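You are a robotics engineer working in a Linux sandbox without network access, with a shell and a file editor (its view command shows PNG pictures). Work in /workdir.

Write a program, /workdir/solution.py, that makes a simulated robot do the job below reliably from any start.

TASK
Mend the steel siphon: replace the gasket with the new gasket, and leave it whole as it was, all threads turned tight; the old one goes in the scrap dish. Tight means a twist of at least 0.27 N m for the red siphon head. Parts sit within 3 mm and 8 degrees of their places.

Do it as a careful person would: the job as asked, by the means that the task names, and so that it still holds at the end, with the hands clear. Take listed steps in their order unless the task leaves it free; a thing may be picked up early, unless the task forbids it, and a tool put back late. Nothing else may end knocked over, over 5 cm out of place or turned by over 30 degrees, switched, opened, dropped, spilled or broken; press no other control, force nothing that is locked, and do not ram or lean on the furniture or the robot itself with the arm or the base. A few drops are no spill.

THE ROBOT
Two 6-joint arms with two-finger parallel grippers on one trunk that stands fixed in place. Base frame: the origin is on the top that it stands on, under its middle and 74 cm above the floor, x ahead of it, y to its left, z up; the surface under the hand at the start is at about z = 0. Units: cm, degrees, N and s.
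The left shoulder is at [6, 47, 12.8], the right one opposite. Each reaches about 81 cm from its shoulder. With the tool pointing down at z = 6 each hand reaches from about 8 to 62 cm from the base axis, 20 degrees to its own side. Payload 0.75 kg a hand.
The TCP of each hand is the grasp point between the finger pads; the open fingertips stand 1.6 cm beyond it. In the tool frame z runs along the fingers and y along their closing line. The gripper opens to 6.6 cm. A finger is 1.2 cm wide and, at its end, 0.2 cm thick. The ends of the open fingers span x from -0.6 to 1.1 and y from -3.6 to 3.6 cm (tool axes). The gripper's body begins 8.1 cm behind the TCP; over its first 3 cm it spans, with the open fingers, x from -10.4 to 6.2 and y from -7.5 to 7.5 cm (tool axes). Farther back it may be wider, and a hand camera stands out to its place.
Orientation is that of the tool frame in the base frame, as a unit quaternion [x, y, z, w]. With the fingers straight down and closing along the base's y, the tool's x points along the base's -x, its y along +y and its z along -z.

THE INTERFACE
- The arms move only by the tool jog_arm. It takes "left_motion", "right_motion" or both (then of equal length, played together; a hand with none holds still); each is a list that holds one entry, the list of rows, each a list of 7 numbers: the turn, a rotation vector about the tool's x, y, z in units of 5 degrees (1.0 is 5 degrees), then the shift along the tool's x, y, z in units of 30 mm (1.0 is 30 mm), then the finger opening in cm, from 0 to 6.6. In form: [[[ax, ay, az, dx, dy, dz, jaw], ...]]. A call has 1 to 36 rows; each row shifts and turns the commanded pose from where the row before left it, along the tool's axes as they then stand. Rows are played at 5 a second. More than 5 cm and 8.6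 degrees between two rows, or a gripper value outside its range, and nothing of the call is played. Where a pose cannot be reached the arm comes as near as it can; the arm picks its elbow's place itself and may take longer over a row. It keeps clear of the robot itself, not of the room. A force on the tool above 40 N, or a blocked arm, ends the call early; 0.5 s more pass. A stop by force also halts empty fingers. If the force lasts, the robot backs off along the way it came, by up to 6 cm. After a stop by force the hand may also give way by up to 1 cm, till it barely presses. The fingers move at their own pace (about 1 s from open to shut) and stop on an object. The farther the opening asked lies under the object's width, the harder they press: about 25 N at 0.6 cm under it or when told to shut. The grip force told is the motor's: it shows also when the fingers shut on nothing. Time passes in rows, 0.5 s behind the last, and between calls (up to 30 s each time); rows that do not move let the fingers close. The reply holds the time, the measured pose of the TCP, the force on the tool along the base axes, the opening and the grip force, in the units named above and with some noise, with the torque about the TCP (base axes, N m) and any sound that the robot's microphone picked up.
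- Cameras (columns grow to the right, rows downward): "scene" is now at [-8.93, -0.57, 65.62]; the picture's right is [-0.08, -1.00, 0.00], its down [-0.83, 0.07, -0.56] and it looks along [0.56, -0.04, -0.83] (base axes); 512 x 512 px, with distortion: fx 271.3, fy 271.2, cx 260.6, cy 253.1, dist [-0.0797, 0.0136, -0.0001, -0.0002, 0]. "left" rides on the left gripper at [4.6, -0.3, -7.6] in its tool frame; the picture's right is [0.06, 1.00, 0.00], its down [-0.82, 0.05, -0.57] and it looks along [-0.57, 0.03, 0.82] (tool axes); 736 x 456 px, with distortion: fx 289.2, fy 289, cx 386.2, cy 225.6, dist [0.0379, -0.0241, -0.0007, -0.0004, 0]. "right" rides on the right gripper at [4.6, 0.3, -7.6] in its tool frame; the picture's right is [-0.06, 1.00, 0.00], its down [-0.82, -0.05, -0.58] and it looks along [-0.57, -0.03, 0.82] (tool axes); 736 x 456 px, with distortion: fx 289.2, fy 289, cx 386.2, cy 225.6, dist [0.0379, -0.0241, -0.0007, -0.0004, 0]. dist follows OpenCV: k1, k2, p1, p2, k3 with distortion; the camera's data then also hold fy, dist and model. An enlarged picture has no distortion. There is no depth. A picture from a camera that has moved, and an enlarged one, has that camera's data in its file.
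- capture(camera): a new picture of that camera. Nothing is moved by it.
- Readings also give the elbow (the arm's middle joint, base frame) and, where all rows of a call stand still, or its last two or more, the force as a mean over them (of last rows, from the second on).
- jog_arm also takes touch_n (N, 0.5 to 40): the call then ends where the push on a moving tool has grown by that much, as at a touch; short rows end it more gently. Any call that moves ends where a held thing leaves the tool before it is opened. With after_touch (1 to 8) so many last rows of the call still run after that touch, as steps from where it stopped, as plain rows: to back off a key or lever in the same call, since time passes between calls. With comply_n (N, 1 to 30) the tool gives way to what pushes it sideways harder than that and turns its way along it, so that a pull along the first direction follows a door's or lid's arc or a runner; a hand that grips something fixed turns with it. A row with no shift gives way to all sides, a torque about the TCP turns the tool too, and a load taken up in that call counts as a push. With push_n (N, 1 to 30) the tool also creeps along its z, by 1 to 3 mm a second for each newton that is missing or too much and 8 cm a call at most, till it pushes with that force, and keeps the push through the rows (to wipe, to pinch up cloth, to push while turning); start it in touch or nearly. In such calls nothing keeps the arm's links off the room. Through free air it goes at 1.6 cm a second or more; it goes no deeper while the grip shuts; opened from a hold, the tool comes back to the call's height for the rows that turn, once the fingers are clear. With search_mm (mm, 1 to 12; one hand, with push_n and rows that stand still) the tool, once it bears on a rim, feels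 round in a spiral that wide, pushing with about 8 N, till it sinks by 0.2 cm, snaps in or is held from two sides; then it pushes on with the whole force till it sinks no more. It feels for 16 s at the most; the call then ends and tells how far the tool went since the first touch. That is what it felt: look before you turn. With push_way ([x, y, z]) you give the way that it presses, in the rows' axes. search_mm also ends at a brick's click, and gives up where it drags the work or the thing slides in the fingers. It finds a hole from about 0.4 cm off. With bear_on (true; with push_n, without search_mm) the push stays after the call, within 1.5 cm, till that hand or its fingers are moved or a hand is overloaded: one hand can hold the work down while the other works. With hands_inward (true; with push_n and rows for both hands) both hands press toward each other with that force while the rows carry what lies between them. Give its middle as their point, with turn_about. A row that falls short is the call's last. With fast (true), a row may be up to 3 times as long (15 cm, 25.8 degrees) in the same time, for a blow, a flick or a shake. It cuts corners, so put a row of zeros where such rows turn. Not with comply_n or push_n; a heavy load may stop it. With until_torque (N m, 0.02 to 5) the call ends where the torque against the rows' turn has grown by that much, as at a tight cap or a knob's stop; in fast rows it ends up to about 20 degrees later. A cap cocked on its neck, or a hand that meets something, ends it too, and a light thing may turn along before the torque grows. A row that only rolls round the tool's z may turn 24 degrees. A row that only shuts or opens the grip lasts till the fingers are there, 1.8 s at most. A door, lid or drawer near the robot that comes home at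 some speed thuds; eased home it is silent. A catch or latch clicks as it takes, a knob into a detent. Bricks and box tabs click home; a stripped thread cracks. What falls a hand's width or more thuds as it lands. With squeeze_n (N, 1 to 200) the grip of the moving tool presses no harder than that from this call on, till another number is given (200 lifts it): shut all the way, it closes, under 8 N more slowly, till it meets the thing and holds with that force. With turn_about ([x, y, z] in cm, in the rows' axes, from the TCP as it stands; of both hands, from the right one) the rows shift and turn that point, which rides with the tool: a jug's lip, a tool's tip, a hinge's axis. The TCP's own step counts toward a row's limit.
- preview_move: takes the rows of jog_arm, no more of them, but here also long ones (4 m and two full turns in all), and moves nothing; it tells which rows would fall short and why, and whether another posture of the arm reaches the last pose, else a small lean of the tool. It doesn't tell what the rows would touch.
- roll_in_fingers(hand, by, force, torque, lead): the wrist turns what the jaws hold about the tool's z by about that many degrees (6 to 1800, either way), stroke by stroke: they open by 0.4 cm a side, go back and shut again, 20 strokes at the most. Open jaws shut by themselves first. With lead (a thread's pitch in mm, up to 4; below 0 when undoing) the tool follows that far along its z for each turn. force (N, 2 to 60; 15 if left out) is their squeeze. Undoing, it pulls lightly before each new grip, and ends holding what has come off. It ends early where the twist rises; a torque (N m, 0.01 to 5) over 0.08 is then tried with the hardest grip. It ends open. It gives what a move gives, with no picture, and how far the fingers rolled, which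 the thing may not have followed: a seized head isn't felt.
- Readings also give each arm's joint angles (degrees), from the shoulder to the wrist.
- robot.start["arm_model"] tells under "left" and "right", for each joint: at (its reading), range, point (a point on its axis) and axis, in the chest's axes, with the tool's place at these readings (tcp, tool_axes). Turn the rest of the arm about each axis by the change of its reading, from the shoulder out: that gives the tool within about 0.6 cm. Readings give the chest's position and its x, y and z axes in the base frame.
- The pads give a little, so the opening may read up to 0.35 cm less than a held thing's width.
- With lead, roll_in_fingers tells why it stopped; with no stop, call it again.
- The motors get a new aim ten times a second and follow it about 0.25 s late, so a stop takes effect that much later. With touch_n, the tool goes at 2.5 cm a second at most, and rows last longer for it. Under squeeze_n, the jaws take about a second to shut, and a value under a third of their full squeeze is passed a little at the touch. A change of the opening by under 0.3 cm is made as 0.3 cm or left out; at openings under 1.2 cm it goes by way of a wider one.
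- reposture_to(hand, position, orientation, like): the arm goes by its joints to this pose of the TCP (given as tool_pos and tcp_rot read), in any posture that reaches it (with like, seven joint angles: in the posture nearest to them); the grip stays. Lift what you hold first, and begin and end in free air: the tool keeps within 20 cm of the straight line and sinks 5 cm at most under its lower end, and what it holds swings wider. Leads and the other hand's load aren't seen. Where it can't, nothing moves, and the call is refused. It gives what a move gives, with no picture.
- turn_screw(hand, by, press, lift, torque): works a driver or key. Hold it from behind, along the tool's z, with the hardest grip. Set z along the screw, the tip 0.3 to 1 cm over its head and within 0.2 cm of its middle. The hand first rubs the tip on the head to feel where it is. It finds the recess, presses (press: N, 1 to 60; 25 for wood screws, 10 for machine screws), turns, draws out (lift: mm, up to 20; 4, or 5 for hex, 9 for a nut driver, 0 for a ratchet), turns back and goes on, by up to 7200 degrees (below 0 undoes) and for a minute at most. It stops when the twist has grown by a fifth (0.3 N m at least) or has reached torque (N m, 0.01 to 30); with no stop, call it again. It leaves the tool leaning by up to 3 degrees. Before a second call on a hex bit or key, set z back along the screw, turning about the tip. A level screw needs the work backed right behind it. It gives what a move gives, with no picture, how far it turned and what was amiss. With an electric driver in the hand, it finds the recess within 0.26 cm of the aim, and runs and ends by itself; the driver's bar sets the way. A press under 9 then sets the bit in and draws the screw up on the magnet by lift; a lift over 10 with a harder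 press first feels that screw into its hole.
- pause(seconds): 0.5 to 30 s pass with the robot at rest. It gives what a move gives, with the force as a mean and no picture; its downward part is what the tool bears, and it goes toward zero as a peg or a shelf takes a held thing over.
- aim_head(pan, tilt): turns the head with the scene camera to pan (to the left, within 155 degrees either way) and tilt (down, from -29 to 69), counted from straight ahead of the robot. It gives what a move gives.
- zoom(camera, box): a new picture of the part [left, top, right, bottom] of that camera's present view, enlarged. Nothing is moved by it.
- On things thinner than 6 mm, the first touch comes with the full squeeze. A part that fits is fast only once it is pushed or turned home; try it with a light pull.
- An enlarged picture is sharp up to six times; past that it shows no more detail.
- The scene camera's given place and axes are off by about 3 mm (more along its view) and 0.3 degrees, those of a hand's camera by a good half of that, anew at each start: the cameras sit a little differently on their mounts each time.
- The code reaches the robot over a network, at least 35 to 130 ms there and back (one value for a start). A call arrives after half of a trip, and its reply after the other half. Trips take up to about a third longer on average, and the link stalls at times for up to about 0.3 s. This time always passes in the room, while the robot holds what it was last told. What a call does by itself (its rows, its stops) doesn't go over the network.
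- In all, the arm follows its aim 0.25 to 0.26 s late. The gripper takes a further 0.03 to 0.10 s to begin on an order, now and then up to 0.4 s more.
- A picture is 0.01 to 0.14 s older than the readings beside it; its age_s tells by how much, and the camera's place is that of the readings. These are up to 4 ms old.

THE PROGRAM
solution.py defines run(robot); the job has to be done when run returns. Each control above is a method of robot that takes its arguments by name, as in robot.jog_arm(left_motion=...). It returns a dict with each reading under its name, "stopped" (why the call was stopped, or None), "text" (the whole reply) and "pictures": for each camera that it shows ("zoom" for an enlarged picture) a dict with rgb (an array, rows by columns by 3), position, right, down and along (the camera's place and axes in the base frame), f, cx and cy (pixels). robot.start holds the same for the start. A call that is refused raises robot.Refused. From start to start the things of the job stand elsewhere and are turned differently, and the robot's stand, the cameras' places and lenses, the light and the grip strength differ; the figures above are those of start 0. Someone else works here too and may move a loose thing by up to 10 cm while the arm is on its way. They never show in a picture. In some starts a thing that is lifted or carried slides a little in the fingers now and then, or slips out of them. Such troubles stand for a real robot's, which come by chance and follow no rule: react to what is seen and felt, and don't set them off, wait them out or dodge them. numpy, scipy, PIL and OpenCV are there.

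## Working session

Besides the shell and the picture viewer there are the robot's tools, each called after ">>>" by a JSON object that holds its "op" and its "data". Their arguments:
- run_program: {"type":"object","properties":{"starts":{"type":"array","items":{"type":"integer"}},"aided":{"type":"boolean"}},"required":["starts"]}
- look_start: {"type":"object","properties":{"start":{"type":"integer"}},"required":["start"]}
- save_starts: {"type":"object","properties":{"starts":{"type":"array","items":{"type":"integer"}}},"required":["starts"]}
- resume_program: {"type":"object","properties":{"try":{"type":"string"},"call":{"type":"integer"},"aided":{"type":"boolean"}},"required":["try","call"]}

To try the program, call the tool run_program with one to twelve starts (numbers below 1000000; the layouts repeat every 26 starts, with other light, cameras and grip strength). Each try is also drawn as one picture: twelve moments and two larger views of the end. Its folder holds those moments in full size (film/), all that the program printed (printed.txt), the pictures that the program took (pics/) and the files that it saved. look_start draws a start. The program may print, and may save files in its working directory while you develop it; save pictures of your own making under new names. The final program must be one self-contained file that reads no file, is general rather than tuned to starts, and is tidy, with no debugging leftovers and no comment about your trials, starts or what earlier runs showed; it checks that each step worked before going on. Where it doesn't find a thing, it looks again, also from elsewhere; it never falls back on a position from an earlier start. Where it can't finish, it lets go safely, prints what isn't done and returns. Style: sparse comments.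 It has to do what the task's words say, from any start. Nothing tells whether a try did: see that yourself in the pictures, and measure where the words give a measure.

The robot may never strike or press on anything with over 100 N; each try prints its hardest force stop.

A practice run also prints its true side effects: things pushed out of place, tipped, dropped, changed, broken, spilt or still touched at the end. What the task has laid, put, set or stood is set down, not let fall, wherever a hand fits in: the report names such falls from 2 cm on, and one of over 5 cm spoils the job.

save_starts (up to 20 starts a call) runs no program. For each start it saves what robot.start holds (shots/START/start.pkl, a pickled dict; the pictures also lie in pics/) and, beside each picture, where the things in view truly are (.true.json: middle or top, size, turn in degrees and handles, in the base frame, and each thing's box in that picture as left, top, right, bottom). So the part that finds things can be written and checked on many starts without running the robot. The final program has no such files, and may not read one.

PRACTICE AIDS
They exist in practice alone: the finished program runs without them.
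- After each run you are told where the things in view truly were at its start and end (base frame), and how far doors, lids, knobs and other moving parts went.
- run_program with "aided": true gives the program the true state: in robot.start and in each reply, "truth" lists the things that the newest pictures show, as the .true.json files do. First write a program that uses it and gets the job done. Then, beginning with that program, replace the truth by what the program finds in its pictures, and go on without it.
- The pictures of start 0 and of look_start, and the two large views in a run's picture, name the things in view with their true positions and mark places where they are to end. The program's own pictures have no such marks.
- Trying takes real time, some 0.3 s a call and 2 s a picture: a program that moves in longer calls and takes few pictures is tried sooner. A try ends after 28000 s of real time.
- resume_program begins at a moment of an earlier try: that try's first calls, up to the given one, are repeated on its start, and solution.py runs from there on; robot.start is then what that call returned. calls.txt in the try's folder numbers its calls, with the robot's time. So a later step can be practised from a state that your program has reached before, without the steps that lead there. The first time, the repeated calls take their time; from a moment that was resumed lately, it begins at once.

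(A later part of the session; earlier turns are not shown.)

```bash
cd /workdir && cat src/d_world.py
```

```text
LOOSE, STEADY = 1.0, 0.3  # how far a thing on the table may be from where it was seen
SCENE = (0.2,) * 6
TRAVEL_HEIGHT = 31.0
LEVEL_WRIST = (-80, -35)  # forearm roll and wrist bend for a level hand with its camera on top


class World:
    """Knows where the things are, measures them in pictures and finds free ways between them."""

    def __init__(self, robot):
        self.link = Link(robot)
        self.left, self.right = self.arms = self.link.arms
        self.bottle = Thing('bottle', BOTTLE, ('blue', 0, 5, 50))
        self.head = Thing('head', HEAD, ('red', 4, 12, 50), range(0, 360, 30), width=5.1)
        self.tube = Thing('dip tube', TUBE, width=3.5)
        self.old = Thing('old gasket', [gasket_shape('grey')], ('grey', 1.2, 4, 20), width=3.2)
        self.new = Thing('new gasket', [gasket_shape('red')], ('red', 1.2, 4, 20), width=3.2)
        self.stand = Thing('tube stand', STAND, ('wood', 2, 30, 120))
        self.dish = Thing('scrap dish', DISH, ('blue', 1.5, 70, 220), range(0, 180, 30))
        self.things = [self.bottle, self.head, self.tube, self.old, self.new, self.stand, self.dish]
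        self.fixtures = [(shape, np.zeros(3), EYE) for shape in MAST]
        self.fixtures += [(ARM_BASE, arm.chain.points[0] * FLAT, EYE) for arm in self.arms]
        self.clutter = self.bare = np.zeros((0, 3))
        self.scene, self.scene_error = View(robot.start['pictures']['scene']), np.zeros(3)

    def known(self):
        return [thing for thing in self.things if thing.p is not None]

    def overview(self, point=None, radius=14):
        """A picture of the scene camera, enlarged around a point if one is given."""
        view = self.link.picture('scene', None if point is None else self.scene.box(point, radius))
        view.p = view.p - self.scene_error
        if point is None:
            self.scene = view
        return view

    def match(self, views, things, sought, spreads, reach, guess=np.zeros(6)):
        """Fits the poses in `spreads` to pictures; gives their changes and the worst agreement among the sought.

        The search begins with the first sought thing shifted and turned by `guess`.
        """
        owners = [thing for thing in things for _ in thing.shapes]
        robot = {arm: arm.bodies(arm.q + arm.offsets, arm.gap) for arm in self.arms}
        covers = [[body for arm in self.arms if arm is not view.arm for body in robot[arm]] for view in views]
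        guess = np.outer([owner is next(iter(sought)) for owner in spreads], guess)

        def model(x):
            changes = dict(zip(spreads, guess + x.reshape(-1, 6)))
            bodies = [body for thing in things for body in thing.bodies(changes)]
            placed = [view.arm.placed(view, changes.get(view.arm, 0)) if view.arm
                      else view.shifted(changes.get(view, np.zeros(6))) for view in views]
            return [(view, bodies + cover) for view, cover in zip(placed, covers)]

        spread = np.concatenate(list(spreads.values()), dtype=float)
        groups = {thing: [k for k, owner in enumerate(owners) if owner is thing] for thing in things}
        x = rough_fit(model, spread, [groups[thing] for thing in things if thing in spreads], reach) if reach else None
        x, agreeing, wanted = fit(model, spread, x=x)
        agreement = min(agreeing[groups[thing]].sum() / max(wanted[groups[thing]].sum(), 14) for thing in sought)
        return dict(zip(spreads, guess + x.reshape(-1, 6))), agreement

    def gauge(self, views, sought, reach=1.0, least=0.55, guesses=(np.zeros(6),)):
        """Measures the sought things (thing: spread), and with them the arms' offsets."""
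        spreads = {thing: thing.play(STEADY) for thing in self.known() if thing.on is None}
        spreads.update({thing.on: thing.on.doubt() for thing in sought if thing.on in self.arms})
        for view in views:
            spreads[view.arm or view] = view.arm.doubt() if view.arm else SCENE
        best = None, 0
        for guess in guesses:
            match = self.match(views, self.known(), sought, {**spreads, **sought}, reach, guess)
            if best[0] is None or match[1] > best[1] + 0.03:
                best = match
            if best[1] > 0.78:
                break
        if best[1] < least:
            raise Miss(f'the {" and the ".join(thing.name for thing in sought)} did not show as expected')
        for owner, change in best[0].items():
            if owner not in views:
                owner.adopt(change)

    def spot(self, thing, view):
        """Looks for a thing all over one picture."""
        before, best = (thing.on, thing.p, thing.R), (-np.inf, None, None)
        others = [other for other in self.known() if other is not thing]
        for p in [thing.p] if thing.on else self.candidates(thing, view, others):
            moved = 0 if before[1] is None else norm(p - before[1])
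            for yaw in thing.yaws:
                thing.put(thing.on, p, yaw)
                spreads = {thing: (0, 0, 0, 0, 0, 15), view: SCENE} if thing.on else {thing: thing.play(LOOSE)}
                changes, agreement = self.match([view], [thing] + others, [thing], spreads, 0 if thing.on else 2.5)
                if agreement > 0.7 and agreement - 0.005 * moved > best[0]:
                    thing.adopt(changes[thing])
                    best = agreement - 0.005 * moved, thing.p, thing.R
        thing.on, thing.p, thing.R = before if best[1] is None else (thing.on, *best[1:])
        return best[1] is not None

    def candidates(self, thing, view, others):
        """Places within reach where a patch of the thing's colour shows that nothing else accounts for."""
        view = view.arm.placed(view) if view.arm else view
        others = [other for other in others if other is not self.dish and other.on is not thing]
        bodies = self.fixtures + [body for other in others for body in other.bodies()]
        for patch in view.blobs(*thing.patch):
            p = patch * FLAT + UP * DISH_FLOOR * (thing is not self.dish and self.over_dish(patch))
            near = p[0] > -12 and min(norm((p - arm.chain.shoulder) * FLAT) for arm in self.arms) < 72
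            bare = not np.any(np.linalg.norm(self.clutter - p, axis=1) < 2)
            covered = stuff_at(view, bodies, view.project([patch]))[1][0] < norm(patch - view.p)
            if near and bare and not covered and all(norm(p - other.p) > 3.2 for other in others if other.on is None):
                yield p

    def over_dish(self, p):
        return self.dish.p is not None and bool(np.all(abs((p - self.dish.p) @ self.dish.R)[:2] < (6, 4.5)))

    def viewpoints(self):
        yield self.overview()
        free = [arm for arm in self.arms if arm.held is not self.tube]
        for arm in free:
            self.rest(arm)
        yield self.overview()
        if self.bottle.p is not None:
            yield self.overview(self.bottle.p, 25)
        for arm in free:
            inward = -np.sign(arm.chain.shoulder[1])
            for distance, azimuth in ((42, 45), (42, 75), (26, 75), (26, 30)):
                p = arm.chain.shoulder * FLAT + distance * toward(inward * azimuth) + UP * TRAVEL_HEIGHT
                with suppress(Miss):
                    self.travel(arm, self.plan(arm, [(p, tool_axes(inward * azimuth))]))
                    yield arm.look()
            self.rest(arm)

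    def find(self, thing):
        """Looks for a thing with the scene camera, and then from above with the hands' cameras."""
        for view in self.viewpoints():
            if self.spot(thing, view):
                if view.arm:
                    with suppress(Miss):
                        self.gauge([view], {thing: thing.play(3 * LOOSE)}, 4)
                    self.rest(view.arm)
                return
        raise Miss(f'the {thing.name} was not found')

    def look_round(self):
        """Notes what has been moved on the table; gives the things that were seen."""
        view, seen = self.overview(), []
        for thing in self.known():
            if thing.on is None:
                agreement = self.match([view], self.known(), [thing], {thing: thing.play(STEADY), view: SCENE}, 0)[1]
                if agreement > 0.7 or self.spot(thing, view):
                    seen.append(thing)
        return seen

    def sight_bottle(self, spread):
        """A close view of the bottle from the scene camera, and how far from its known place it shows there."""
        view = self.overview(self.bottle.p + UP * 8)
        changes, agreement = self.match([view], self.known(), [self.bottle], {self.bottle: spread, view: SCENE}, 2.0)
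        if agreement < 0.4:
            raise Miss('the bottle did not show as expected')
        return view.shifted(changes[view]), changes[self.bottle][:3]

    def align_scene(self):
        """Shifts the scene camera, and what it has found, to agree with where a hand has measured the bottle."""
        shift = self.sight_bottle(self.bottle.play(LOOSE))[1]
        self.scene_error = self.scene_error + shift
        for thing in self.known():
            if thing.on is None and thing is not self.bottle:
                thing.p = thing.p - shift

    def bottle_lifted(self):
        """Whether the bottle has come up with what was lifted off it."""
        return self.sight_bottle((0.15, 0.15, 2, 0, 0, 0))[1][2] > 1.2

    def label_heading(self):
        """Which way the bottle's label faces; a hand may hide one end of it."""
        view, shift = self.sight_bottle(self.bottle.play(LOOSE))
        view = view.moved(view.p - shift, view.R)
        angles = heading(view.p - self.bottle.p) + np.arange(-70, 71)
        points = [[self.bottle.p + 5.22 * toward(angle) + UP * z for z in np.arange(5, 10, 0.25)] for angle in angles]
        u, v = np.clip(view.project(points).round().astype(int), 0, view.size - 1).T
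        blue, seen = view.mask('blue')[v, u].mean(0) > 0.25, view.mask('black')[v, u].mean(0) < 0.3
        middles = np.arange(angles[0] - 30, angles[-1] + 30)
        misfit = ((abs(angles - middles[:, None]) < LABEL / 2) != blue) @ seen.astype(int)
        best = middles[misfit <= misfit.min() + 1]
        if (blue & seen).sum() < 20 or np.ptp(best) > 12:
            raise Miss("the bottle's label did not show")
        return best.mean()

    def map_table(self, view):
        """Notes where the table is seen to be bare, and where something stands that is not among the known things."""
        light, block = view.smooth.mean(2), lambda size: np.ones((size, size), np.uint8)
        dark = (view.smooth / view.table).max(2) < 0.5
        robot = cv2.dilate(cv2.morphologyEx(dark.astype(np.uint8), cv2.MORPH_OPEN, block(7)), block(17)) > 0
        edges = cv2.erode(light, block(5)) < 0.72 * cv2.dilate(light, block(5))
        lines = light < 0.87 * cv2.morphologyEx(light, cv2.MORPH_CLOSE, block(7))
        edges, lines = (cv2.dilate(mask.astype(np.uint8), block(7)) > 0 for mask in (edges, lines))
        cells = np.mgrid[-12:66:1.5, -66:72:1.5, 0:1].reshape(3, -1).T
        uv = view.project(cells)
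        bodies = [body for thing in self.known() for body in thing.bodies()]
        near = np.vstack([np.zeros(2)] + [size * toward(angle)[:2] for size in (4, 8, 12) for angle in range(0, 360, 45)])
        u, v = np.clip(uv.round().astype(int), 0, view.size - 1).T
        unseen = robot[v, u] | ~view.shows(uv) | np.any([stuff_at(view, bodies, uv + d)[0] != '' for d in near], axis=0)
        self.clutter, self.bare = cells[lines[v, u] & ~unseen], cells[~edges[v, u] & ~unseen]

    def obstacles(self, arm, ignored=()):
        """Points on everything that an arm has to keep clear of."""
        other = self.right if arm is self.left else self.left
        bodies = self.fixtures + other.bodies(other.q + other.offsets, other.gap)
        bodies += [body for thing in self.known() if thing not in ignored and thing.on is not arm for body in thing.bodies()]
        return np.vstack([surface(bodies)] + [self.clutter + UP * z for z in (2, 8, 14, 20, 26)])

    @staticmethod
    def clearance(arm, q, gap, points):
        bodies = arm.bodies(q, gap)[:-1]
        over_table = min((shape.corners @ axes.T + p)[:, 2].min() for shape, p, axes in bodies[2:])
        points = points[np.linalg.norm(points - bodies[0][1], axis=1) < 45]
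        return min(over_table + 0.5, *(shape.distance((points - p) @ axes) for shape, p, axes in bodies))

    def plan(self, arm, poses, ignored=(), gap=OPEN, watched=None, least=0.8):
        """The true joint angles for the best of some poses: roomy, upright, and leaving a point in the scene camera's view."""
        points, ranked, best = self.obstacles(arm, ignored), [], (-np.inf, None)
        for p, R in poses:
            q = arm.chain.posture(p, R)
            if q is None or q[4] < 15 or abs(q[5]) > 135:
                continue
            cost = abs(q[5]) / 120 + abs(q[3]) / 60 + 5 * np.sqrt(max(1 + R[2, 2], 0))
            if watched is not None:
                uv = self.scene.project([watched + 2 * toward(angle) + UP * z for angle in range(0, 360, 60) for z in (-2, 0, 2)])
                cost += 4 * np.mean(stuff_at(self.scene, arm.bodies(arm.backed(q, 2), gap), uv)[0] != '')
            room = self.clearance(arm, q, gap, points)
            if room > least:
                ranked.append((min(room, 3.5) - cost, cost, q))
        for score, cost, q in sorted(ranked, key=lambda entry: -entry[0]):
            if score <= best[0]:
                break
            above = arm.backed(q, 6)
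            way = [q, arm.backed(q, 3)] + [arm.raised(above, z) for z in np.linspace(0, TRAVEL_HEIGHT, 8)]
            room = min(self.clearance(arm, step, gap, points) for step in way)
            if room > least and min(room, 3.5) - cost > best[0]:
                best = min(room, 3.5) - cost, q
        if best[1] is None:
            raise Miss(f'the {arm.side} hand has no free way to its goal')
        return best[1]

    def free_places(self, arm, takers, room):
        """Bare places on the table, those with most room and in easy reach of the takers first."""
        cells = self.bare[(self.bare[:, 0] > 3) & (abs(self.bare[:, 1]) < 50)]
        free = KDTree(self.obstacles(arm)[:, :2][self.obstacles(arm)[:, 2] < 19]).query(cells[:, :2])[0]
        score = np.minimum(free, room)
        for taker in takers:
            distance = np.linalg.norm((cells - taker.chain.shoulder) * FLAT, axis=1)
            easy = 42 if len(takers) == 1 else 52
            score -= (0.4 if taker is arm else 0.2) * np.maximum(distance - easy, 0) + 0.4 * np.maximum(28 - distance, 0)
        score -= 0.02 * np.linalg.norm(cells - self.bottle.p, axis=1) + 100 * (free < 0.55 * room)
        for _ in range(12):
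            if score.max() < -50:
                break
            place = cells[np.argmax(score)]
            yield place
            score[np.linalg.norm(cells - place, axis=1) < 3.5] = -100

    def travel(self, arm, q):
        """Goes up, over everything and down to the true joint angles q."""
        start, end = arm.raised(arm.aim + arm.offsets, TRAVEL_HEIGHT), arm.raised(q, TRAVEL_HEIGHT)
        arm.line(*arm.chain.pose(start))
        if start[4] * end[4] < 0:
            # Rows cannot take the wrist through its straight posture.
            level, down = self.folded(arm, True), self.folded(arm)
            for via in [level, 0.45 * level + 0.55 * down, down][::int(np.sign(end[4]))]:
                (arm.swing if via[4] * arm.aim[4] > 0 else arm.reposture)(via - arm.offsets)
        arm.swing(end - arm.offsets)
        arm.line(*arm.chain.pose(q))

    @staticmethod
    def folded(arm, level=False):
        """The arm's place of rest ahead of its shoulder, with the hand pointing down or level."""
        p = arm.chain.shoulder * FLAT + UP * 34
        if level:
            return arm.chain.posture(p + 38 * toward(15), tool_axes(40, 15, 180), LEVEL_WRIST)
        return arm.chain.posture(p + 24 * toward(0), tool_axes(0))

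    def go(self, arm, q):
        if np.abs(q - arm.aim - arm.offsets).max() > 5:
            self.travel(arm, q)

    def rest(self, arm):
        self.go(arm, self.folded(arm))
```

```bash
cd /workdir && cat src/b_vis.py src/c_shapes.py
```

```text
# Weights of red, green and blue that make each material bright; at a border the earlier material is sought.
TINTS = {'brass': (0.5, 2.0, -2.5), 'white': (0, 0, 2.0), 'red': (1.5, -1.5, 0), 'black': (-0.5, -0.5, -0.5),
         'hole': (-0.7, -0.7, -0.7), 'wood': (2.5, 0, -2.5), 'blue': (-1.5, 0, 1.5), 'grey': (-0.6, -0.6, -0.6),
         'light': (0.33, 0.34, 0.33)}


class View:
    """A picture with its camera; the rows of R are right, down and along."""

    def __init__(self, picture):
        self.rgb = np.asarray(picture['rgb'])[..., :3]
        self.p = np.array(picture['position'], float)
        self.R = Rotation.from_matrix(np.array([picture[k] for k in ('right', 'down', 'along')], float)).as_matrix()
        self.f = np.array([picture['f'], picture.get('fy', picture['f'])], float)
        self.c = np.array([picture['cx'], picture['cy']], float) - 0.5
        self.dist = np.array(picture.get('dist', np.zeros(5)), float)
        self.size = np.array(self.rgb.shape[1::-1])
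        self.smooth = cv2.GaussianBlur(self.rgb.astype(np.float32), (0, 0), 0.8)
        few = self.smooth[::4, ::4].reshape(-1, 3)
        self.level = max(float(np.percentile(few.max(1), 85)), 40.0)
        self.table = np.median(few[few.max(1) > 0.7 * few.max(1).mean()], axis=0) + 1
        self.channels, self.arm, self.q, self.cover = {}, None, None, None

    def moved(self, p, R):
        view = copy(self)
        view.p, view.R = p, R
        return view

    def shifted(self, x):
        return self.moved(self.p + x[:3], self.R @ turn(x[3:6]).T)

    def seen_from(self, p, R):
        return self.moved((self.p - p) @ R, self.R @ R)

    def carried(self, p, R):
        return self.moved(p + R @ self.p, self.R @ R.T)

    def project(self, points):
        c = (np.asarray(points, float) - self.p) @ self.R.T
        z = np.maximum(c[..., 2], 1e-3)
        x, y = c[..., 0] / z, c[..., 1] / z
        k1, k2, p1, p2, k3 = self.dist
        r2 = np.minimum(x * x + y * y, 3.0)
        g = 1 + r2 * (k1 + r2 * (k2 + r2 * k3))
        u = x * g + 2 * p1 * x * y + p2 * (r2 + 2 * x * x)
        v = y * g + p1 * (r2 + 2 * y * y) + 2 * p2 * x * y
        return np.stack([u, v], -1) * self.f + self.c

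    def rays(self, uv):
        K = np.array([[self.f[0], 0, self.c[0]], [0, self.f[1], self.c[1]], [0, 0, 1]])
        flat = cv2.undistortPoints(np.asarray(uv, float).reshape(-1, 1, 2), K, self.dist).reshape(-1, 2)
        d = np.column_stack([flat, np.ones(len(flat))]) @ self.R
        return d / np.linalg.norm(d, axis=1, keepdims=True)

    def box(self, point, radius):
        """The part of the picture to enlarge for a look at what lies within `radius` of a point."""
        half = self.size * np.clip(radius * self.f[1] / norm(point - self.p) / self.size[1], 1 / 12, 0.5)
        middle = np.clip(self.project(point), half, self.size - half)
        return [int(round(c)) for c in (*(middle - half), *(middle + half))]

    def channel(self, stuff):
        if stuff not in self.channels:
            self.channels[stuff] = self.smooth @ np.array(TINTS[stuff], np.float32) / self.level
        return self.channels[stuff]

    def sample(self, stuff, uv):
        flat = np.asarray(uv, np.float32).reshape(-1, uv.shape[-2], 2)
        values = cv2.remap(self.channel(stuff), flat[..., 0], flat[..., 1], cv2.INTER_LINEAR, borderMode=cv2.BORDER_REPLICATE)
        return values.reshape(uv.shape[:-1])

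    def shows(self, uv):
        """Which pixels lie in the picture and are not covered by the camera's own fingers."""
        inside = np.all((uv >= 3) & (uv <= self.size - 4), axis=-1)
        if self.cover and inside.any():
            inside[inside] = stuff_at(*self.cover, uv[inside])[0] == ''
        return inside

    def mask(self, stuff):
        r, g, b = np.moveaxis(self.smooth / self.table, 2, 0)
        return {'red': (g < 0.52 * r) & (r > 0.2),
                'blue': (b > 1.4 * r) & (b > 0.25),
                'wood': (b < 0.78 * r) & (g > 0.6 * r) & (g < 0.93 * r) & (r > 0.35),
                'grey': (g > 0.22) & (g < 0.68) & (r > 0.98 * g) & (r < 1.25 * g) & (b > 0.68 * g) & (b < 1.02 * g),
                'black': np.maximum(r, b) < 0.33}[stuff]

    def blobs(self, stuff, height, least, most):
        """The middles of the patches of a colour whose area (in square cm) fits a thing at that height."""
        mask = self.mask(stuff).astype(np.uint8)
        for operation in (cv2.MORPH_CLOSE, cv2.MORPH_OPEN):
            mask = cv2.morphologyEx(mask, operation, np.ones((3, 3), np.uint8))
        _, _, stats, middles = cv2.connectedComponentsWithStats(mask)
        found = []
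        for pixels, d in zip(stats[1:, 4], self.rays(middles)[1:]):
            far = (height - self.p[2]) / min(d[2], -1e-6)
            if 0 < far < 130 and least < pixels * (d @ self.R[2]) ** 3 * far ** 2 / self.f.prod() < most:
                found.append(self.p + far * d)
        return found


class Lathe:
    """A turned shape: (radius, height, material of the piece that starts there), bottom to top."""

    def __init__(self, *profile):
        self.rz = np.array([p[:2] for p in profile], float)
        self.stuff = [p[2] for p in profile[:-1]]
        self.middle = UP * self.rz[:, 1].mean()

    def points(self, s):
        i = s[:, 0].astype(int)
        r, z = (self.rz[i] + s[:, 1:2] * (self.rz[i + 1] - self.rz[i])).T
        return np.column_stack([r * np.cos(s[:, 2]), r * np.sin(s[:, 2]), z])

    def surface(self):
        return self.points(np.array([(i, t, a) for i, (start, end) in enumerate(zip(self.rz, self.rz[1:]))
                                     for t in np.arange(0, 1, 2 / norm(end - start))
                                     for a in np.arange(0, 6.2, 1.5 / max(start[0], end[0], 1))]))

    def borders(self, eye, step):
        """Places (piece, fraction, angle) on rims and flanks, and a neighbour of each along its line."""
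        places, beside = [], []
        distance, bearing = max(np.hypot(*eye[:2]), 1e-6), np.arctan2(eye[1], eye[0])
        for i, ((r0, z0), (r1, z1)) in enumerate(zip(self.rz, self.rz[1:])):
            if r0 > 0:
                a = np.linspace(0, 2 * np.pi, int(np.clip(2 * np.pi * r0 / step, 16, 90)), endpoint=False)
                places.append(np.column_stack([0 * a + i, 0 * a, a]))
                beside.append(places[-1] + [0, 0, 0.01])
            cosine = (r0 - (r1 - r0) / (z1 - z0) * (z0 - eye[2])) / distance if z1 != z0 else 1
            if abs(cosine) < 1:
                n = int(np.clip(np.hypot(r1 - r0, z1 - z0) / step, 1, 40))
                t = (np.arange(n) + 0.5) / n
                for side in (-1, 1):
                    places.append(np.column_stack([0 * t + i, t, 0 * t + bearing + side * np.arccos(cosine)]))
                    beside.append(places[-1] + [0, 0.01, 0])
        return np.vstack(places), np.vstack(beside)

    def cast(self, o, d):
        """The distance to the first hit of each ray, and the piece that it hits."""
        best, piece = np.full(len(d), np.inf), np.zeros(len(d), int)
        with np.errstate(all='ignore'):
            for i, ((r0, z0), (r1, z1)) in enumerate(zip(self.rz, self.rz[1:])):
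                if z1 == z0:
                    t = (z0 - o[2]) / d[:, 2]
                    r = np.hypot(o[0] + t * d[:, 0], o[1] + t * d[:, 1])
                    hits = [(t, (r - r0) * (r - r1) <= 0)]
                else:
                    k = (r1 - r0) / (z1 - z0)
                    r = r0 + k * (o[2] - z0)
                    a = d[:, 0] ** 2 + d[:, 1] ** 2 - (k * d[:, 2]) ** 2
                    b = d[:, :2] @ o[:2] - k * r * d[:, 2]
                    root = np.sqrt(b * b - a * (o[:2] @ o[:2] - r * r))
                    hits = [(t, (o[2] + t * d[:, 2] - z0) * (o[2] + t * d[:, 2] - z1) <= 0)
                            for t in ((-b - root) / a, (-b + root) / a)]
                for t, within in hits:
                    nearer = within & (t > 0) & (t < best)
                    best[nearer], piece[nearer] = t[nearer], i
        return best, piece


class Hull:
    """A convex shape of one material around the corners of some blocks (xs, ys, zs)."""

    def __init__(self, stuff, *blocks, hollow=False):
        self.hollow = hollow
        self.corners = np.array([(x, y, z) for xs, ys, zs in blocks for x in xs for y in ys for z in zs], float)
        self.stuff, self.hull, self.middle = [stuff], ConvexHull(self.corners), self.corners.mean(0)

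    def points(self, s):
        a, b = self.corners[s[:, 0].astype(int)], self.corners[s[:, 2].astype(int)]
        return a + s[:, 1:2] * (b - a)

    def edges(self, between, step):
        """Places (corner, fraction, corner) along the edges between a face and those of its neighbours that are marked."""
        places = []
        for i, k in zip(*np.nonzero(between)):
            a, b = np.delete(self.hull.simplices[i], k)
            n = int(np.clip(norm(self.corners[a] - self.corners[b]) / step, 1, 20))
            places += [(a, t, b) for t in (np.arange(n) + 0.5) / n]
        return np.array(places).reshape(-1, 3)

    def surface(self):
        normals = self.hull.equations[:, :3] @ [1, 2.3, 4.9]
        return np.vstack([self.corners, self.points(self.edges(normals[:, None] > normals[self.hull.neighbors] + 1e-6, 1.5))])

    def distance(self, points):
        """At most the distance from the nearest of the points."""
        return (points @ self.hull.equations[:, :3].T + self.hull.equations[:, 3]).max(1).min()

    def borders(self, eye, step):
        """Places on the silhouette, and a neighbour of each along its line."""
        facing = self.hull.equations @ np.append(eye, 1) > 0
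        places = self.edges(facing[:, None] & ~facing[self.hull.neighbors], step)
        return places, places + [0, 0.01, 0]

    def cast(self, o, d):
        slope = d @ self.hull.equations[:, :3].T
        with np.errstate(all='ignore'):
            t = -(self.hull.equations @ np.append(o, 1)) / slope
        near, far = np.where(slope < 0, t, -np.inf).max(1), np.where(slope >= 0, t, np.inf).min(1)
        return np.where((near > 0) & (near <= far), far if self.hollow else near, np.inf), np.zeros(len(d), int)


def stuff_at(view, bodies, uv):
    """The material that each pixel should show, and how far off it is. A body is (shape, place, axes)."""
    d = view.rays(uv)
    stuff, best = np.full(len(d), '', object), np.full(len(d), np.inf)
    for shape, p, axes in bodies:
        back = np.linalg.inv(axes)
        t, piece = shape.cast(back @ (view.p - p), d @ back.T)
        nearer = t < best
        stuff[nearer], best[nearer] = np.array(shape.stuff, object)[piece[nearer]], t[nearer]
    return stuff, best


class Outline:
    """The borders between materials that a view should show of some bodies, and where it does show them."""

    def __init__(self, view, bodies):
        found = []
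        for k, (shape, p, axes) in enumerate(bodies):
            if set(shape.stuff) == {'vague'}:
                continue
            eye = np.linalg.solve(axes, view.p - p)
            places, beside = shape.borders(eye, 7 * norm(eye - shape.middle) / view.f[0])
            local = shape.points(places)
            world = local @ axes.T + p
            uv = view.project(world)
            keep = view.shows(uv) & ((world - view.p) @ view.R[2] > 1)
            if not keep.any():
                continue
            local, world, uv = local[keep], world[keep], uv[keep]
            n = (view.project(shape.points(beside[keep]) @ axes.T + p) - uv)[:, ::-1] * [1, -1]
            n /= np.linalg.norm(n, axis=1, keepdims=True) + 1e-12
            (a, far_a), (b, far_b) = stuff_at(view, bodies, uv - 0.25 * n), stuff_at(view, bodies, uv + 0.25 * n)
            in_front = np.minimum(far_a, far_b) > np.linalg.norm(world - view.p, axis=1) - 0.6
            for i in np.nonzero((a != b) & (a != 'vague') & (b != 'vague') & in_front)[0]:
                stuff = next((s for s in TINTS if s in (a[i], b[i])), None)
                if stuff:
                    found.append((k, local[i], uv[i], n[i] if a[i] == stuff else -n[i], stuff, '' in (a[i], b[i])))
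        nothing = np.zeros(0, int), np.zeros((0, 3)), np.zeros((0, 2)), np.zeros((0, 2)), (), ()
        self.body, self.local, self.uv, self.normal, self.stuff, self.outer = map(np.array, zip(*found) if found else nothing)
        self.view, self.wanted = view, self.body

    def keep(self, which):
        for name in ('body', 'local', 'uv', 'normal', 'stuff', 'outer'):
            setattr(self, name, getattr(self, name)[which])
        return self

    def brightness(self, uv):
        """Samples each border's own channel at its row of pixels."""
        values = np.zeros(uv.shape[:2])
        for stuff in set(self.stuff):
            values[self.stuff == stuff] = self.view.sample(stuff, uv[self.stuff == stuff])
        return values

    def contrast(self, inside, outside):
        """Grey may be lighter than what lies behind it, or darker."""
        return np.where((self.stuff == 'grey')[:, None], abs(inside - outside), inside - outside)

    def best_shift(self, reach):
        """The shift in the picture that lays the whole outline on the strongest edges, and their strength."""
        step = max(reach / 20, 1.0)
        shifts = np.mgrid[-20:21, -20:21].reshape(2, -1).T * step
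        uv, across = self.uv[:, None] + shifts, (1.5 + step) * self.normal[:, None]
        drop = np.clip(self.contrast(self.brightness(uv - across), self.brightness(uv + across)), -0.1, 0.3).mean(0)
        best = np.argmax(drop * (1 - 0.15 * (shifts ** 2).sum(1) / (20 * step) ** 2))
        return shifts[best], drop[best]

    def seek(self, reach):
        """Moves each border to the nearest strong edge across it, and drops those that have none."""
        if not len(self.body):
            return self
        t = np.arange(-reach - 2, reach + 2.01, 0.5)
        lines = self.uv[:, None] + t[:, None] * self.normal[:, None]
        along = self.normal[:, None, ::-1] * [1, -1]
        level = sum(self.brightness(lines + k * along) for k in (-1.5, 0, 1.5)) / 3
        drop, t = self.contrast(level[:, :-4], level[:, 4:]), t[3:-3]
        peak = (drop[:, 1:-1] >= drop[:, :-2]) & (drop[:, 1:-1] >= drop[:, 2:])
        j = np.argmax(np.where(peak, np.minimum(drop[:, 1:-1], 0.3), 0) * np.exp(-0.5 * (t / reach) ** 2), axis=1)
        i = np.arange(len(j))
        before, top, after = drop[i, j], drop[i, j + 1], drop[i, j + 2]
        fine = 0.25 * np.clip((before - after) / np.minimum(before - 2 * top + after, -1e-6), -1, 1)
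        self.uv = self.uv + self.normal * (t[j] + fine)[:, None]
        dark_beyond = self.view.sample('light', self.uv + 2.5 * self.normal) < 0.25
        behind_robot = self.outer & ~np.isin(self.stuff, ('black', 'grey')) & dark_beyond
        self.wanted = self.body[~behind_robot]
        return self.keep((top > 0.06) & peak[i, j] & ~behind_robot & self.view.shows(self.uv))

    def world(self, bodies):
        points = np.zeros_like(self.local)
        for k, (_, p, axes) in enumerate(bodies):
            points[self.body == k] = self.local[self.body == k] @ axes.T + p
        return points

    def errors(self, view, bodies):
        return ((view.project(self.world(bodies)) - self.uv) * self.normal).sum(1)


def likeliest(errors, x, spread, noise, outlier):
    """Robust least squares; `spread` is how far each number is expected to lie from zero."""
    free = np.nonzero(spread)[0]
    x = x.copy()
    for _ in range(3):
        r = errors(x)
        J = np.column_stack([(errors(x + d) - r) / 1e-3 for d in 1e-3 * np.diag(spread)[free]])
        w = 1 / (noise ** 2 * (1 + (r / outlier) ** 2))
        curvature, slope = J.T @ (w[:, None] * J) + np.eye(len(free)), J.T @ (w * r) + x[free] / spread[free]
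        x[free] -= spread[free] * np.linalg.solve(curvature, slope)
    return x


def rough_fit(model, spread, groups, reach):
    """A first x, from sliding each group of bodies over each picture by up to `reach` cm."""
    x, marks = np.zeros(len(spread)), []
    for k, (view, bodies) in enumerate(model(x)):
        whole = Outline(view, bodies)
        for group in groups:
            outline = copy(whole).keep(np.isin(whole.body, group))
            if len(outline.uv) >= 8:
                middle = outline.world(bodies).mean(0)
                shift, strength = outline.best_shift(reach * view.f[0] / norm(middle - view.p))
                if strength > 0.08:
                    marks.append((k, outline, view.project(middle) + shift))

    def errors(x):
        scenes = model(x)
        return np.concatenate([scenes[k][0].project(o.world(scenes[k][1]).mean(0)) - uv for k, o, uv in marks])

    for outlier in (30, 10, 4) if marks else ():
        x = likeliest(errors, x, spread, 2.0, outlier)
    return x


def fit(model, spread, reaches=(12, 8, 5, 3), x=None):
    """Fits x so that the outlines of model(x) = [(view, bodies), ...] lie on the pictures' edges.

    Gives x and, for each body, how many places of its outline agree and how many were looked for.
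    """
    spread = np.asarray(spread, float)
    x = np.zeros(len(spread)) if x is None else x
    outlines = []

    def errors(x):
        return np.concatenate([o.errors(*scene) for o, scene in zip(outlines, model(x))])

    for reach in reaches:
        outlines = [Outline(*scene).seek(reach) for scene in model(x)]
        x = likeliest(errors, x, spread, max(0.9, reach / 4), max(0.6, reach / 5))
    agreeing = np.concatenate([o.body for o in outlines])[np.abs(errors(x)) < 1.5]
    wanted, count = np.concatenate([o.wanted for o in outlines]), max(len(bodies) for _, bodies in model(x))
    return x, np.bincount(agreeing, minlength=count), np.bincount(wanted, minlength=count)


def gasket_shape(stuff):
    return Lathe((0, 0, stuff), (1.08, 0, stuff), (1.25, 0.7, stuff), (1.85, 0.7, stuff), (1.85, 1.6, stuff),
                 (0.66, 1.6, 'hole'), (0.55, 1.45, 'hole'), (0.55, 0.1, 'hole'), (0, 0.1))


BOTTLE = [Lathe((0, 0, 'black'), (5.5, 0, 'black'), (5.5, 1.33, 'black'), (5.22, 1.5, 'steel'), (5.22, 12.3, 'steel'),
                (4.9, 13.6, 'steel'), (4.0, 14.8, 'steel'), (2.6, 16.0, 'steel'), (1.85, 16.6, 'steel'),
                (1.85, 18.5, 'steel'), (1.3, 18.5, 'black'), (1.3, 15, 'black'), (0, 15))]
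HEAD = [Lathe((2.1, 0, 'vague'), (2.6, 0, 'red'), (2.6, 3.0, 'red'), (1.8, 4.4, 'red'), (1.8, 7.0, 'red'),
              (1.4, 7.4, 'red'), (0, 7.4)),
        Hull('grey', ([1.17], [-0.7, 0.7], [7.0, 7.55]), ([5.94], [-0.7, 0.7], [5.9, 6.22])),
        Hull('steel', ([-1.7, -4.6], [-0.52, 0.52], [5.07, 5.43]), ([-1.7, -4.6], [-0.2, 0.2], [4.78, 5.72])),
        Hull('vague', ([-4.6], [-0.6, 0.6], [4.5, 5.9]), ([-5.8], [-0.6, 0.6], [5.6]), ([-7.1], [-0.6, 0.6], [3, 4.4]))]
TUBE = [Lathe((0, -15, 'white'), (0.5, -15, 'white'), (0.5, 0, 'white'), (1.8, 0, 'white'), (1.8, 0.9, 'white'),
              (1.02, 0.9, 'brass'), (1.02, 2.2, 'brass'), (0.75, 2.2, 'vague'), (0.8, 4.4, 'vague'), (0, 4.4))]
STAND = [Lathe((0, 0, 'wood'), (4.45, 0, 'wood'), (4.45, 1.2, 'wood'), (1.5, 1.2, 'wood'), (1.5, 7.5, 'wood'), (0, 7.5))]
DISH = [Hull('blue', ([-6.5, 6.5], [-4.1, 4.1], [2.5]), ([-5.6, 5.6], [-5, 5], [2.5]),
             ([-6.25, 6.25], [-3.85, 3.85], [0]), ([-5.35, 5.35], [-4.75, 4.75], [0]), hollow=True)]
MAST = [Lathe((0, 0, 'vague'), (5.1, 0, 'vague'), (5.1, 5.5, 'vague'), (4.2, 6, 'vague'), (3.5, 10.5, 'vague'), (0, 10.5)),
        Hull('vague', ([-2.5, 2.3], [-2, 2], [9]), ([-18, -8], [-2.2, 2.2], [33]))]
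ARM_BASE = Lathe((0, 0, 'vague'), (11, 0, 'vague'), (11, 2.5, 'vague'), (6.5, 2.5, 'vague'), (6.5, 18, 'vague'), (0, 18))

# A finger in the tool's frame, with its pad at y = 0, and the blocks of the gripper's body.
FINGER_TIP = Hull('black', ([-0.18, 0.80], [0, 0.2], [1.67]), ([-0.80, 1.84], [0, 0.65], [-2]))
FINGER_ROOT = Hull('vague', ([-1.0, 2.05], [-0.1, 0.95], [-1.7]), ([-2, 4], [-0.1, 5], [-6]))
FINGER_BULK = Hull('vague', ([-0.35, 0.95], [-0.12, 0.4], [1.85]), ([-0.95, 2.1], [-0.12, 1.2], [-2]),
                   ([-2.8, 3.2], [-0.12, 3.2], [-5]), ([-3, 3], [-0.12, 4.2], [-7.4]))
GRIPPER = [Hull('vague', ([-2.8, 2.8], [-7.5, 7.5], [-10.7, -8.1])), Hull('vague', ([0, 6.2], [-1.5, 1.5], [-9.6, -7.3])),
           Hull('vague', ([-11.3, -3], [-2.3, 2.3], [-14.6, -10.7])), Hull('vague', ([-3.3, 3.3], [-3.3, 3.3], [-23, -10.7]))]
LINK = Hull('vague', ([-3.2, 3.2], [-3.2, 3.2], [0, 32]))

RIM, SEAT, FLANGE, HEAD_TIGHT, HEAD_LOOSE = 18.5, 17.8, 19.4, 17.27, 18.17  # heights on the bottle
LABEL = 100  # degrees of the bottle's girth
DISH_FLOOR = 0.4
PITCH, THREAD = 0.3, 1080  # cm a turn, and degrees from tight to free


def fingers(gap, shape):
    return [(shape, np.array([0, side * gap / 2, 0]), np.diag([1.0, side, 1.0])) for side in (-1, 1)]


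def surface(bodies):
    """Points on the surfaces of some bodies."""
    return np.vstack([shape.surface() @ axes.T + p for shape, p, axes in bodies])


class Thing:
    """A thing with its pose on the table, on another thing or in a hand."""

    def __init__(self, name, shapes, patch=None, yaws=(0,), width=0.0):
        self.name, self.shapes, self.patch, self.yaws, self.width = name, shapes, patch, yaws, width
        self.on, self.p, self.R, self.squash = None, None, EYE, EYE
        self.round = len(yaws) == 1

    def frame(self, changes=()):
        """Its pose in the base frame, with `changes` made to it and to what carries it."""
        p, R = self.p, self.R
        if self in changes:
            p, R = p + changes[self][:3], turn(changes[self][3:]) @ R
        if self.on is None:
            return p, R
        origin, axes = self.on.frame(changes)
        return origin + axes @ p, axes @ R

    def adopt(self, change):
        self.p, self.R = self.p + change[:3], turn(change[3:]) @ self.R

    def bodies(self, changes=()):
        p, R = self.frame(changes)
        return [(shape, p, R @ self.squash) for shape in self.shapes]

    def put(self, on, p, yaw=0.0):
        self.on, self.p, self.R, self.squash = on, np.array(p, float), turn(UP * yaw), EYE

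    def play(self, distance):
        """How far its place and turn on the table may be off, in cm and degrees."""
        return distance, distance, 0, 0, 0, 0 if self.round else 15 * distance

    @property
    def at(self):
        return self.frame()[0]

    @property
    def yaw(self):
        return heading(self.frame()[1][:, 0])
```

```bash
cd /workdir && cat runs/035_start55/printed.txt; sed -n 370,470p runs/035_start55/calls.txt | cut -c1-150; cat dev/debug.py
```

```text
While putting the head on: the head did not show as expected.
While putting the head on: the left arm stopped: stopped in row 9 (left hand): the arm was blocked (hand on the other arm); the commanded pose is now the measured one.
While putting the head on: the bottle did not show as expected.
While putting the head on: the bottle did not show as expected.
While putting the head on: the bottle did not show as expected.
While putting the head on: the bottle did not show as expected.
Not done: putting the head on, tightening the head, putting the old gasket in the dish.
370 528.8 s capture
371 531.6 s jog_arm
372 532.8 s jog_arm
373 534.0 s jog_arm
374 534.0 s zoom
375 534.4 s capture
376 536.4 s jog_arm
377 537.2 s jog_arm
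378 543.9 s jog_arm
379 546.9 s jog_arm
380 547.6 s jog_arm
381 548.4 s jog_arm
382 549.1 s jog_arm
383 549.9 s jog_arm
384 549.9 s capture
385 561.3 s jog_arm
386 562.1 s reposture_to
387 563.5 s jog_arm
388 564.2 s reposture_to
389 565.0 s jog_arm
390 571.7 s jog_arm
391 572.4 s jog_arm
392 573.2 s jog_arm
393 576.3 s jog_arm
394 578.7 s reposture_to
395 582.7 s jog_arm
396 583.4 s jog_arm
397 584.2 s jog_arm
398 584.2 s capture
399 588.7 s jog_arm
400 589.5 s jog_arm
401 593.5 s jog_arm
402 595.9 s reposture_to
403 599.0 s jog_arm
404 600.2 s jog_arm
405 600.2 s zoom
406 600.6 s capture
407 602.9 s jog_arm
408 603.6 s jog_arm
409 610.2 s jog_arm
410 613.3 s jog_arm
411 614.0 s jog_arm
412 614.8 s jog_arm
413 614.8 s capture
414 616.3 s jog_arm
415 617.0 s jog_arm
416 617.1 s capture
417 620.0 s jog_arm
418 620.7 s jog_arm
419 621.5 s jog_arm
420 622.2 s jog_arm
421 622.9 s jog_arm
422 624.3 s jog_arm
423 625.9 s jog_arm
424 629.6 s jog_arm
425 635.3 s jog_arm
426 636.3 s jog_arm
427 637.0 s jog_arm
428 637.8 s jog_arm
429 638.5 s jog_arm
430 639.2 s jog_arm
431 639.3 s capture
432 639.4 s zoom
433 639.4 s zoom
434 642.3 s jog_arm
435 643.0 s jog_arm
436 643.8 s jog_arm
437 644.5 s jog_arm
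438 645.2 s jog_arm
439 645.3 s capture
440 645.4 s zoom
441 645.4 s zoom
442 649.1 s jog_arm
443 649.8 s jog_arm
444 650.6 s jog_arm
445 651.3 s jog_arm
446 652.1 s jog_arm
447 652.1 s capture
448 652.2 s zoom
449 652.2 s zoom
450 654.8 s jog_arm
451 655.6 s jog_arm
452 656.3 s jog_arm
453 657.0 s jog_arm
454 657.9 s jog_arm
455 660.5 s jog_arm
456 661.4 s jog_arm
457 663.8 s jog_arm
458 666.2 s jog_arm
459 668.1 s jog_arm
460 669.5 s jog_arm
461 671.5 s jog_arm
462 672.8 s jog_arm
463 673.6 s reposture_to
464 674.3 s jog_arm
465 678.5 s jog_arm
466 679.2 s jog_arm
467 680.0 s jog_arm
468 683.4 s jog_arm
469 685.8 s reposture_to
470 690.0 s jog_arm


import time as _time, builtins as _b
_out = open('debug.txt', 'w')
_say = lambda *a, **k: _b.print(*a, **k, file=_out, flush=True)


def print(*a):
    _say(*a)
    _b.print(*a)


np.set_printoptions(precision=2, suppress=True, linewidth=250)
_N = lambda w: len(w.link.robot.log)
_gauge, _plan, _shut, _turn = World.gauge, World.plan, Job.shut, Job.turn_head
_match = World.match
_last = {}
_f = lambda c: '[' + ' '.join(f'{x:.2f}'.replace('0.', '.', int(abs(x) < 0.995)) if abs(x) > 0.005 else '0' for x in c) + ']'


def _m(self, *a):
    r = _match(self, *a)
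    _last['n'] = _last.get('n', 0) + 1
    if r[1] > _last.get('r', (0, -1))[1]:
        _last['r'] = r
    return r


def _g(self, views, sought, *a, **k):
    ok = 'FAIL'
    _last.clear()
    try:
        _gauge(self, views, sought, *a, **k)
        ok = ''
    finally:
        ch, ag = _last['r']
        nm = lambda o: getattr(o, 'name', getattr(o, 'side', 'scene')).split()[0]
        _say(_N(self), 'gauge' + '*' * (_last['n'] > 1) + ok, round(float(ag), 2), *[nm(o) + _f(c) for o, c in ch.items() if o in sought or o in self.arms or o is self.bottle])
        ims = []
        for v in views:
            placed = v.arm.placed(v) if v.arm else v.shifted(ch[v])
            bodies = [b for t in self.known() for b in t.bodies()] + [b for arm in self.arms if arm is not v.arm for b in arm.bodies(arm.q + arm.offsets, arm.gap)]
            im = np.ascontiguousarray(v.rgb).copy()
            for u in Outline(placed, bodies).uv:
                cv2.circle(im, (int(round(u[0] * 16)), int(round(u[1] * 16))), 14, (0, 255, 0), -1, shift=4)
            ims.append(cv2.resize(im, None, fx=456 / im.shape[0], fy=456 / im.shape[0]))
        cv2.imwrite(f'g{_N(self):04d}{ok}.jpg', np.hstack(ims)[..., ::-1])


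def _p(self, arm, poses, *a, **k):
    t = _time.process_time()
    try:
        q = _plan(self, arm, poses, *a, **k)
    except Miss:
        _say(_N(self), 'noplan', arm.side, poses[0][0])
        raise
    if len(poses) > 1:
        _say(_N(self), 'plan', arm.side, arm.chain.pose(q)[0], q.round(), 'tilt', round(np.degrees(np.arccos(-arm.chain.pose(q)[1][2, 2] * .999999))), f'{_time.process_time() - t:.1f}s')
    return q


def _s(arm, thing, *a):
    e = arm.at - arm.goal[0]
    _shut(arm, thing, *a)
    _say(len(arm.link.robot.log), 'shut', thing.name, arm.gap, arm.told('gripper_force'), 'err', _f(e), _f(arm.at - arm.goal[0]))


def _t(self, d):
    _turn(self, d)
    a = self.left
    if abs(d) > 66 or d > 0:
        _say(_N(self), 'turn', round(d), 'undone', round(self.undone), 'M', a.told('moment')[2], 'err', _f(a.at - a.goal[0]), a.gap)
    else:
        _say(f'{self.undone:.0f}:{a.twist():.2f}', end=' ')


_label, _steps = World.label_heading, Job.steps


def _l(self):
    h = _label(self)
    _say(f'label {h:.0f}', end=' ')
    return h


def _st(self):
    def wrapped(name, f):
        def g():
            _say(_N(self), 'STEP', name, round(self.link.state['clock']), _time.strftime('%H:%M:%S'))
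            f()
        return name, g
    return [wrapped(*s) for s in _steps(self)]


_gh = Job.gauge_head


def _h(self, way):
    r = _gh(self, way)
    _say(f'undone {self.undone:.0f}', end=' ')
    return r


Job.gauge_head = _h
_wig = Arm.wiggle


def _w(self, d):
    _wig(self, d)
    _say(f'w[{self.told("ft_force")[2]:.0f} {self.lag():.2f}]', end=' ')


Arm.wiggle = _w
World.label_heading, Job.steps = _l, _st


World.match, World.gauge, World.plan, Job.shut, Job.turn_head = _m, _g, _p, staticmethod(_s), _t
```

View /workdir/runs/035_start55/pics/425_left.png

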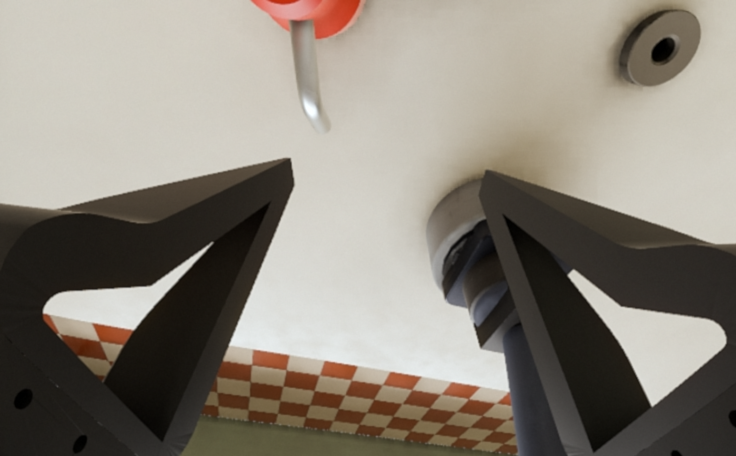

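```bash
cd /workdir && ls runs/035_start55/ runs/035_start55/pics | tail -60; cat runs/035_start58/printed.txt; cat dev/harness.py dev/record.py; cat dev/t.py
```

```text
375_left.json
375_left.png
376_zoom.json
376_zoom.png
380_scene.json
380_scene.png
386_right.json
386_right.png
387_zoom.json
387_zoom.png
393_right.json
393_right.png
394_zoom.json
394_zoom.png
410_right.json
410_right.png
411_scene.json
411_scene.png
415_zoom.json
415_zoom.png
416_scene.json
416_scene.png
425_left.json
425_left.png
440_scene.json
440_scene.png
447_zoom.json
447_zoom.png
448_scene.json
448_scene.png
455_left.json
455_left.png
458_left.json
458_left.png
474_left.json
474_left.png
475_zoom.json
475_zoom.png
476_zoom.json
476_zoom.png
482_left.json
482_left.png
483_zoom.json
483_zoom.png
484_zoom.json
484_zoom.png
490_left.json
490_left.png
491_zoom.json
491_zoom.png
492_zoom.json
492_zoom.png
517_zoom.json
517_zoom.png
522_zoom.json
522_zoom.png
527_zoom.json
527_zoom.png
532_zoom.json
532_zoom.png
While putting the head on: the head did not show as expected.
The gasket is replaced, the head is tight and the old gasket is in the dish.


import pickle as _pickle
_run = run


class _Dev:
    def __init__(self, robot):
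        self.robot, self.Refused, self.log, self.old = robot, robot.Refused, [], []
        self.start = robot.start
        if RESUME:
            self.start, old = _pickle.load(open(f'/workdir/runs/{RESUME[0]}/log.pkl', 'rb'))
            self.old = old[:RESUME[1]]

    def count(self):
        return len(self.log)

    def __getattr__(self, name):
        def call(**kw):
            n = len(self.log)
            if n < len(self.old):
                assert self.old[n][0] == name, (n, self.old[n][0], name)
                r = self.old[n][2]
                if n == len(self.old) - 1:
                    print('---- live from here')
            else:
                try:
                    r = getattr(self.robot, name)(**kw)
                except self.Refused as e:
                    r = e.args[0]
            self.log.append((name, kw, r))
            if isinstance(r, str):
                raise self.Refused(r)
            return r
        return call


def run(robot):
    d = _Dev(robot)
    try:
        _run(d)
    finally:
        _pickle.dump(_GAUGES, open('gauges.pkl', 'wb'))
        _pickle.dump((d.start, d.log), open('log.pkl', 'wb'))


_GAUGES = []
_picture0, _gauge0 = Link.picture, World.gauge


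def _pic(self, *a):
    v = _picture0(self, *a)
    v.n = self.robot.count() - 1
    return v


def _rec(self, views, sought, *a, **k):
    nm = lambda o: None if o is None else getattr(o, 'name', None) or o.side
    r = dict(n=self.link.robot.count(), args=(a, k), sought={t.name: s for t, s in sought.items()},
             views=[(v.n, v.p, v.R, v.q, nm(v.arm), v.arm and v.arm.gap) for v in views],
             things={t.name: (nm(t.on), t.p, t.R, t.squash) for t in self.things},
             arms=[(x.offsets, x.q, x.gauged_at, nm(x.held), x.aim, x.camera.p, x.camera.R) for x in self.arms],
             state={k: v for k, v in self.link.state.items() if k not in ('pictures', 'text')}, ok=False)
    _GAUGES.append(r)
    _gauge0(self, views, sought, *a, **k)
    r.update(ok=True, after={t.name: t.frame() for t in self.known()})


Link.picture, World.gauge = _pic, _rec
import json,pickle,glob,sys,time
for _f in sorted(glob.glob('/workdir/src/[a-z]_*.py')): exec(compile(open(_f).read(),_f,'exec'))
from PIL import Image
np.set_printoptions(precision=2,suppress=True,linewidth=200)
def load(f):
    f=f.rsplit('.',1)[0] if f.endswith(('.png','.json')) else f
    d=json.load(open(f+'.json')); d['rgb']=np.array(Image.open(f+'.png').convert('RGB')); return View(d)
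def truth(s):
    return {t['name']:{'centre':t.get('top'),**t} for t in json.load(open(f'/workdir/shots/{s}/pics/000_scene.true.json'))['things']}
def draw(v,bodies,s=2,reach=None,box=None):
    o=Outline(v,bodies)
    im=cv2.resize(v.rgb,None,fx=s,fy=s,interpolation=cv2.INTER_CUBIC)
    for u in (o.uv+0.5)*s-0.5: cv2.circle(im,(int(round(u[0])),int(round(u[1]))),1,(0,255,0),-1)
    if reach:
        for u in (o.seek(reach).uv+0.5)*s-0.5: cv2.circle(im,(int(round(u[0])),int(round(u[1]))),1,(255,0,255),-1)
    if box is not None: im=im[max(0,int(box[1]*s)):int(box[3]*s),max(0,int(box[0]*s)):int(box[2]*s)]
    return im
def grid(ims,out='/workdir/pics/m.png',cols=2):
    W=max(i.shape[1] for i in ims);H=max(i.shape[0] for i in ims)
    M=np.zeros((H*((len(ims)+cols-1)//cols),W*cols,3),np.uint8)
    for j,i in enumerate(ims): M[H*(j//cols):H*(j//cols)+i.shape[0],W*(j%cols):W*(j%cols)+i.shape[1]]=i
    Image.fromarray(M).save(out)
def logged(run):
    return pickle.load(open(glob.glob(f'/workdir/runs/{run:03d}_*/log.pkl')[0],'rb'))
def pic(log,i):
    return View(list(log[i][2]['pictures'].values())[0])
class Replay:
    """a robot whose state can be set to a moment of a log"""
    Refused=KeyError
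    def __init__(s,run): s.start,s.log=logged(run); s.i=0
    def capture(s,**k):
        d={}
        for n,kw,r in s.log[:s.i+1]:
            if not isinstance(r,str): d.update(r)
        return d
    zoom=capture
def dots(im,v,P,s=1,col=(0,255,255)):
    P=P[(P-v.p)@v.R[2]>1]
    for u in (v.project(P)+0.5)*s-0.5:
        if abs(u).max()<5000: cv2.circle(im,(int(round(u[0])),int(round(u[1]))),1,col,-1)
    return im
def replay(run,upto,src=None):
    """runs the run's own solution on its log up to a call; gives the job and the placed views of its gauges"""
    import types,os,io,contextlib
    d=glob.glob(f'/workdir/runs/{run:03d}_*')[0]; text=open(d+'/solution.py').read().split('import time as _time')[0]
    ns={}; exec(text,ns); st,log=logged(run); got={}
    class Stop(BaseException): pass
    class Rb:
        start=st; Refused=KeyError; n=0
        def __getattr__(s,name):
            def call(**k):
                if s.n>=min(upto,len(log)): raise Stop
                assert log[s.n][0]==name,(s.n,name,log[s.n][0]); s.n+=1; r=log[s.n-1][2]
                if isinstance(r,str): raise KeyError(r)
                return r
            return call
    rb=Rb(); G=ns['World'].gauge; keep={}
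    def g(self,views,sought,*a,**k):
        import copy as C
        keep['job']=self; n=rb.n
        snap=lambda: ({t.name:(t.on,None if t.p is None else t.p.copy(),t.R.copy(),t.squash) for t in self.things},[(x.offsets.copy(),x.q.copy(),x.gauged_at,x.held,x.aim) for x in self.arms],dict(self.link.state))
        got[n]=dict(views=views,sought=sought,args=(a,k),before=snap())
        try: return G(self,views,sought,*a,**k)
        finally: got[n]['after']=snap(); got[n]['placed']=[v.arm.placed(v) if v.arm else v for v in views]
    ns['World'].gauge=g
    with contextlib.suppress(Stop,ns['Miss']),contextlib.redirect_stdout(io.StringIO()): ns['run'](rb)
    ns['World'].gauge=G
    return keep['job'],got,ns
def restore(job,snap):
    for t in job.things: t.on,t.p,t.R,t.squash=snap[0][t.name]
    for a,s in zip(job.arms,snap[1]): a.offsets,a.q,a.gauged_at,a.held,a.aim=s
    job.link.state=dict(snap[2])
def rlog(name): return pickle.load(open(f'/workdir/runs/{name}/log.pkl','rb'))
def rows(name,a,b,side='left'):
    log=rlog(name)[1]
    for i in range(a,min(b,len(log))):
        n,kw,r=log[i]
        if isinstance(r,str): print(i,'REFUSED',r[:150])
        elif side+'_motion' in kw:
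            m=np.array(kw[side+'_motion'][0]); print(i,len(m),'rot',(m[:,:3].sum(0)*5).round().astype(int),'sh',(m[:,3:6].sum(0)*3).round(1),'gap',r[side+'_finger_gap'],'F',r[side+'_ft_force'],'Mz',r[side+'_moment'][2],'p',r[side+'_tool_pos'],'STOP'*bool(r['stopped']))
```

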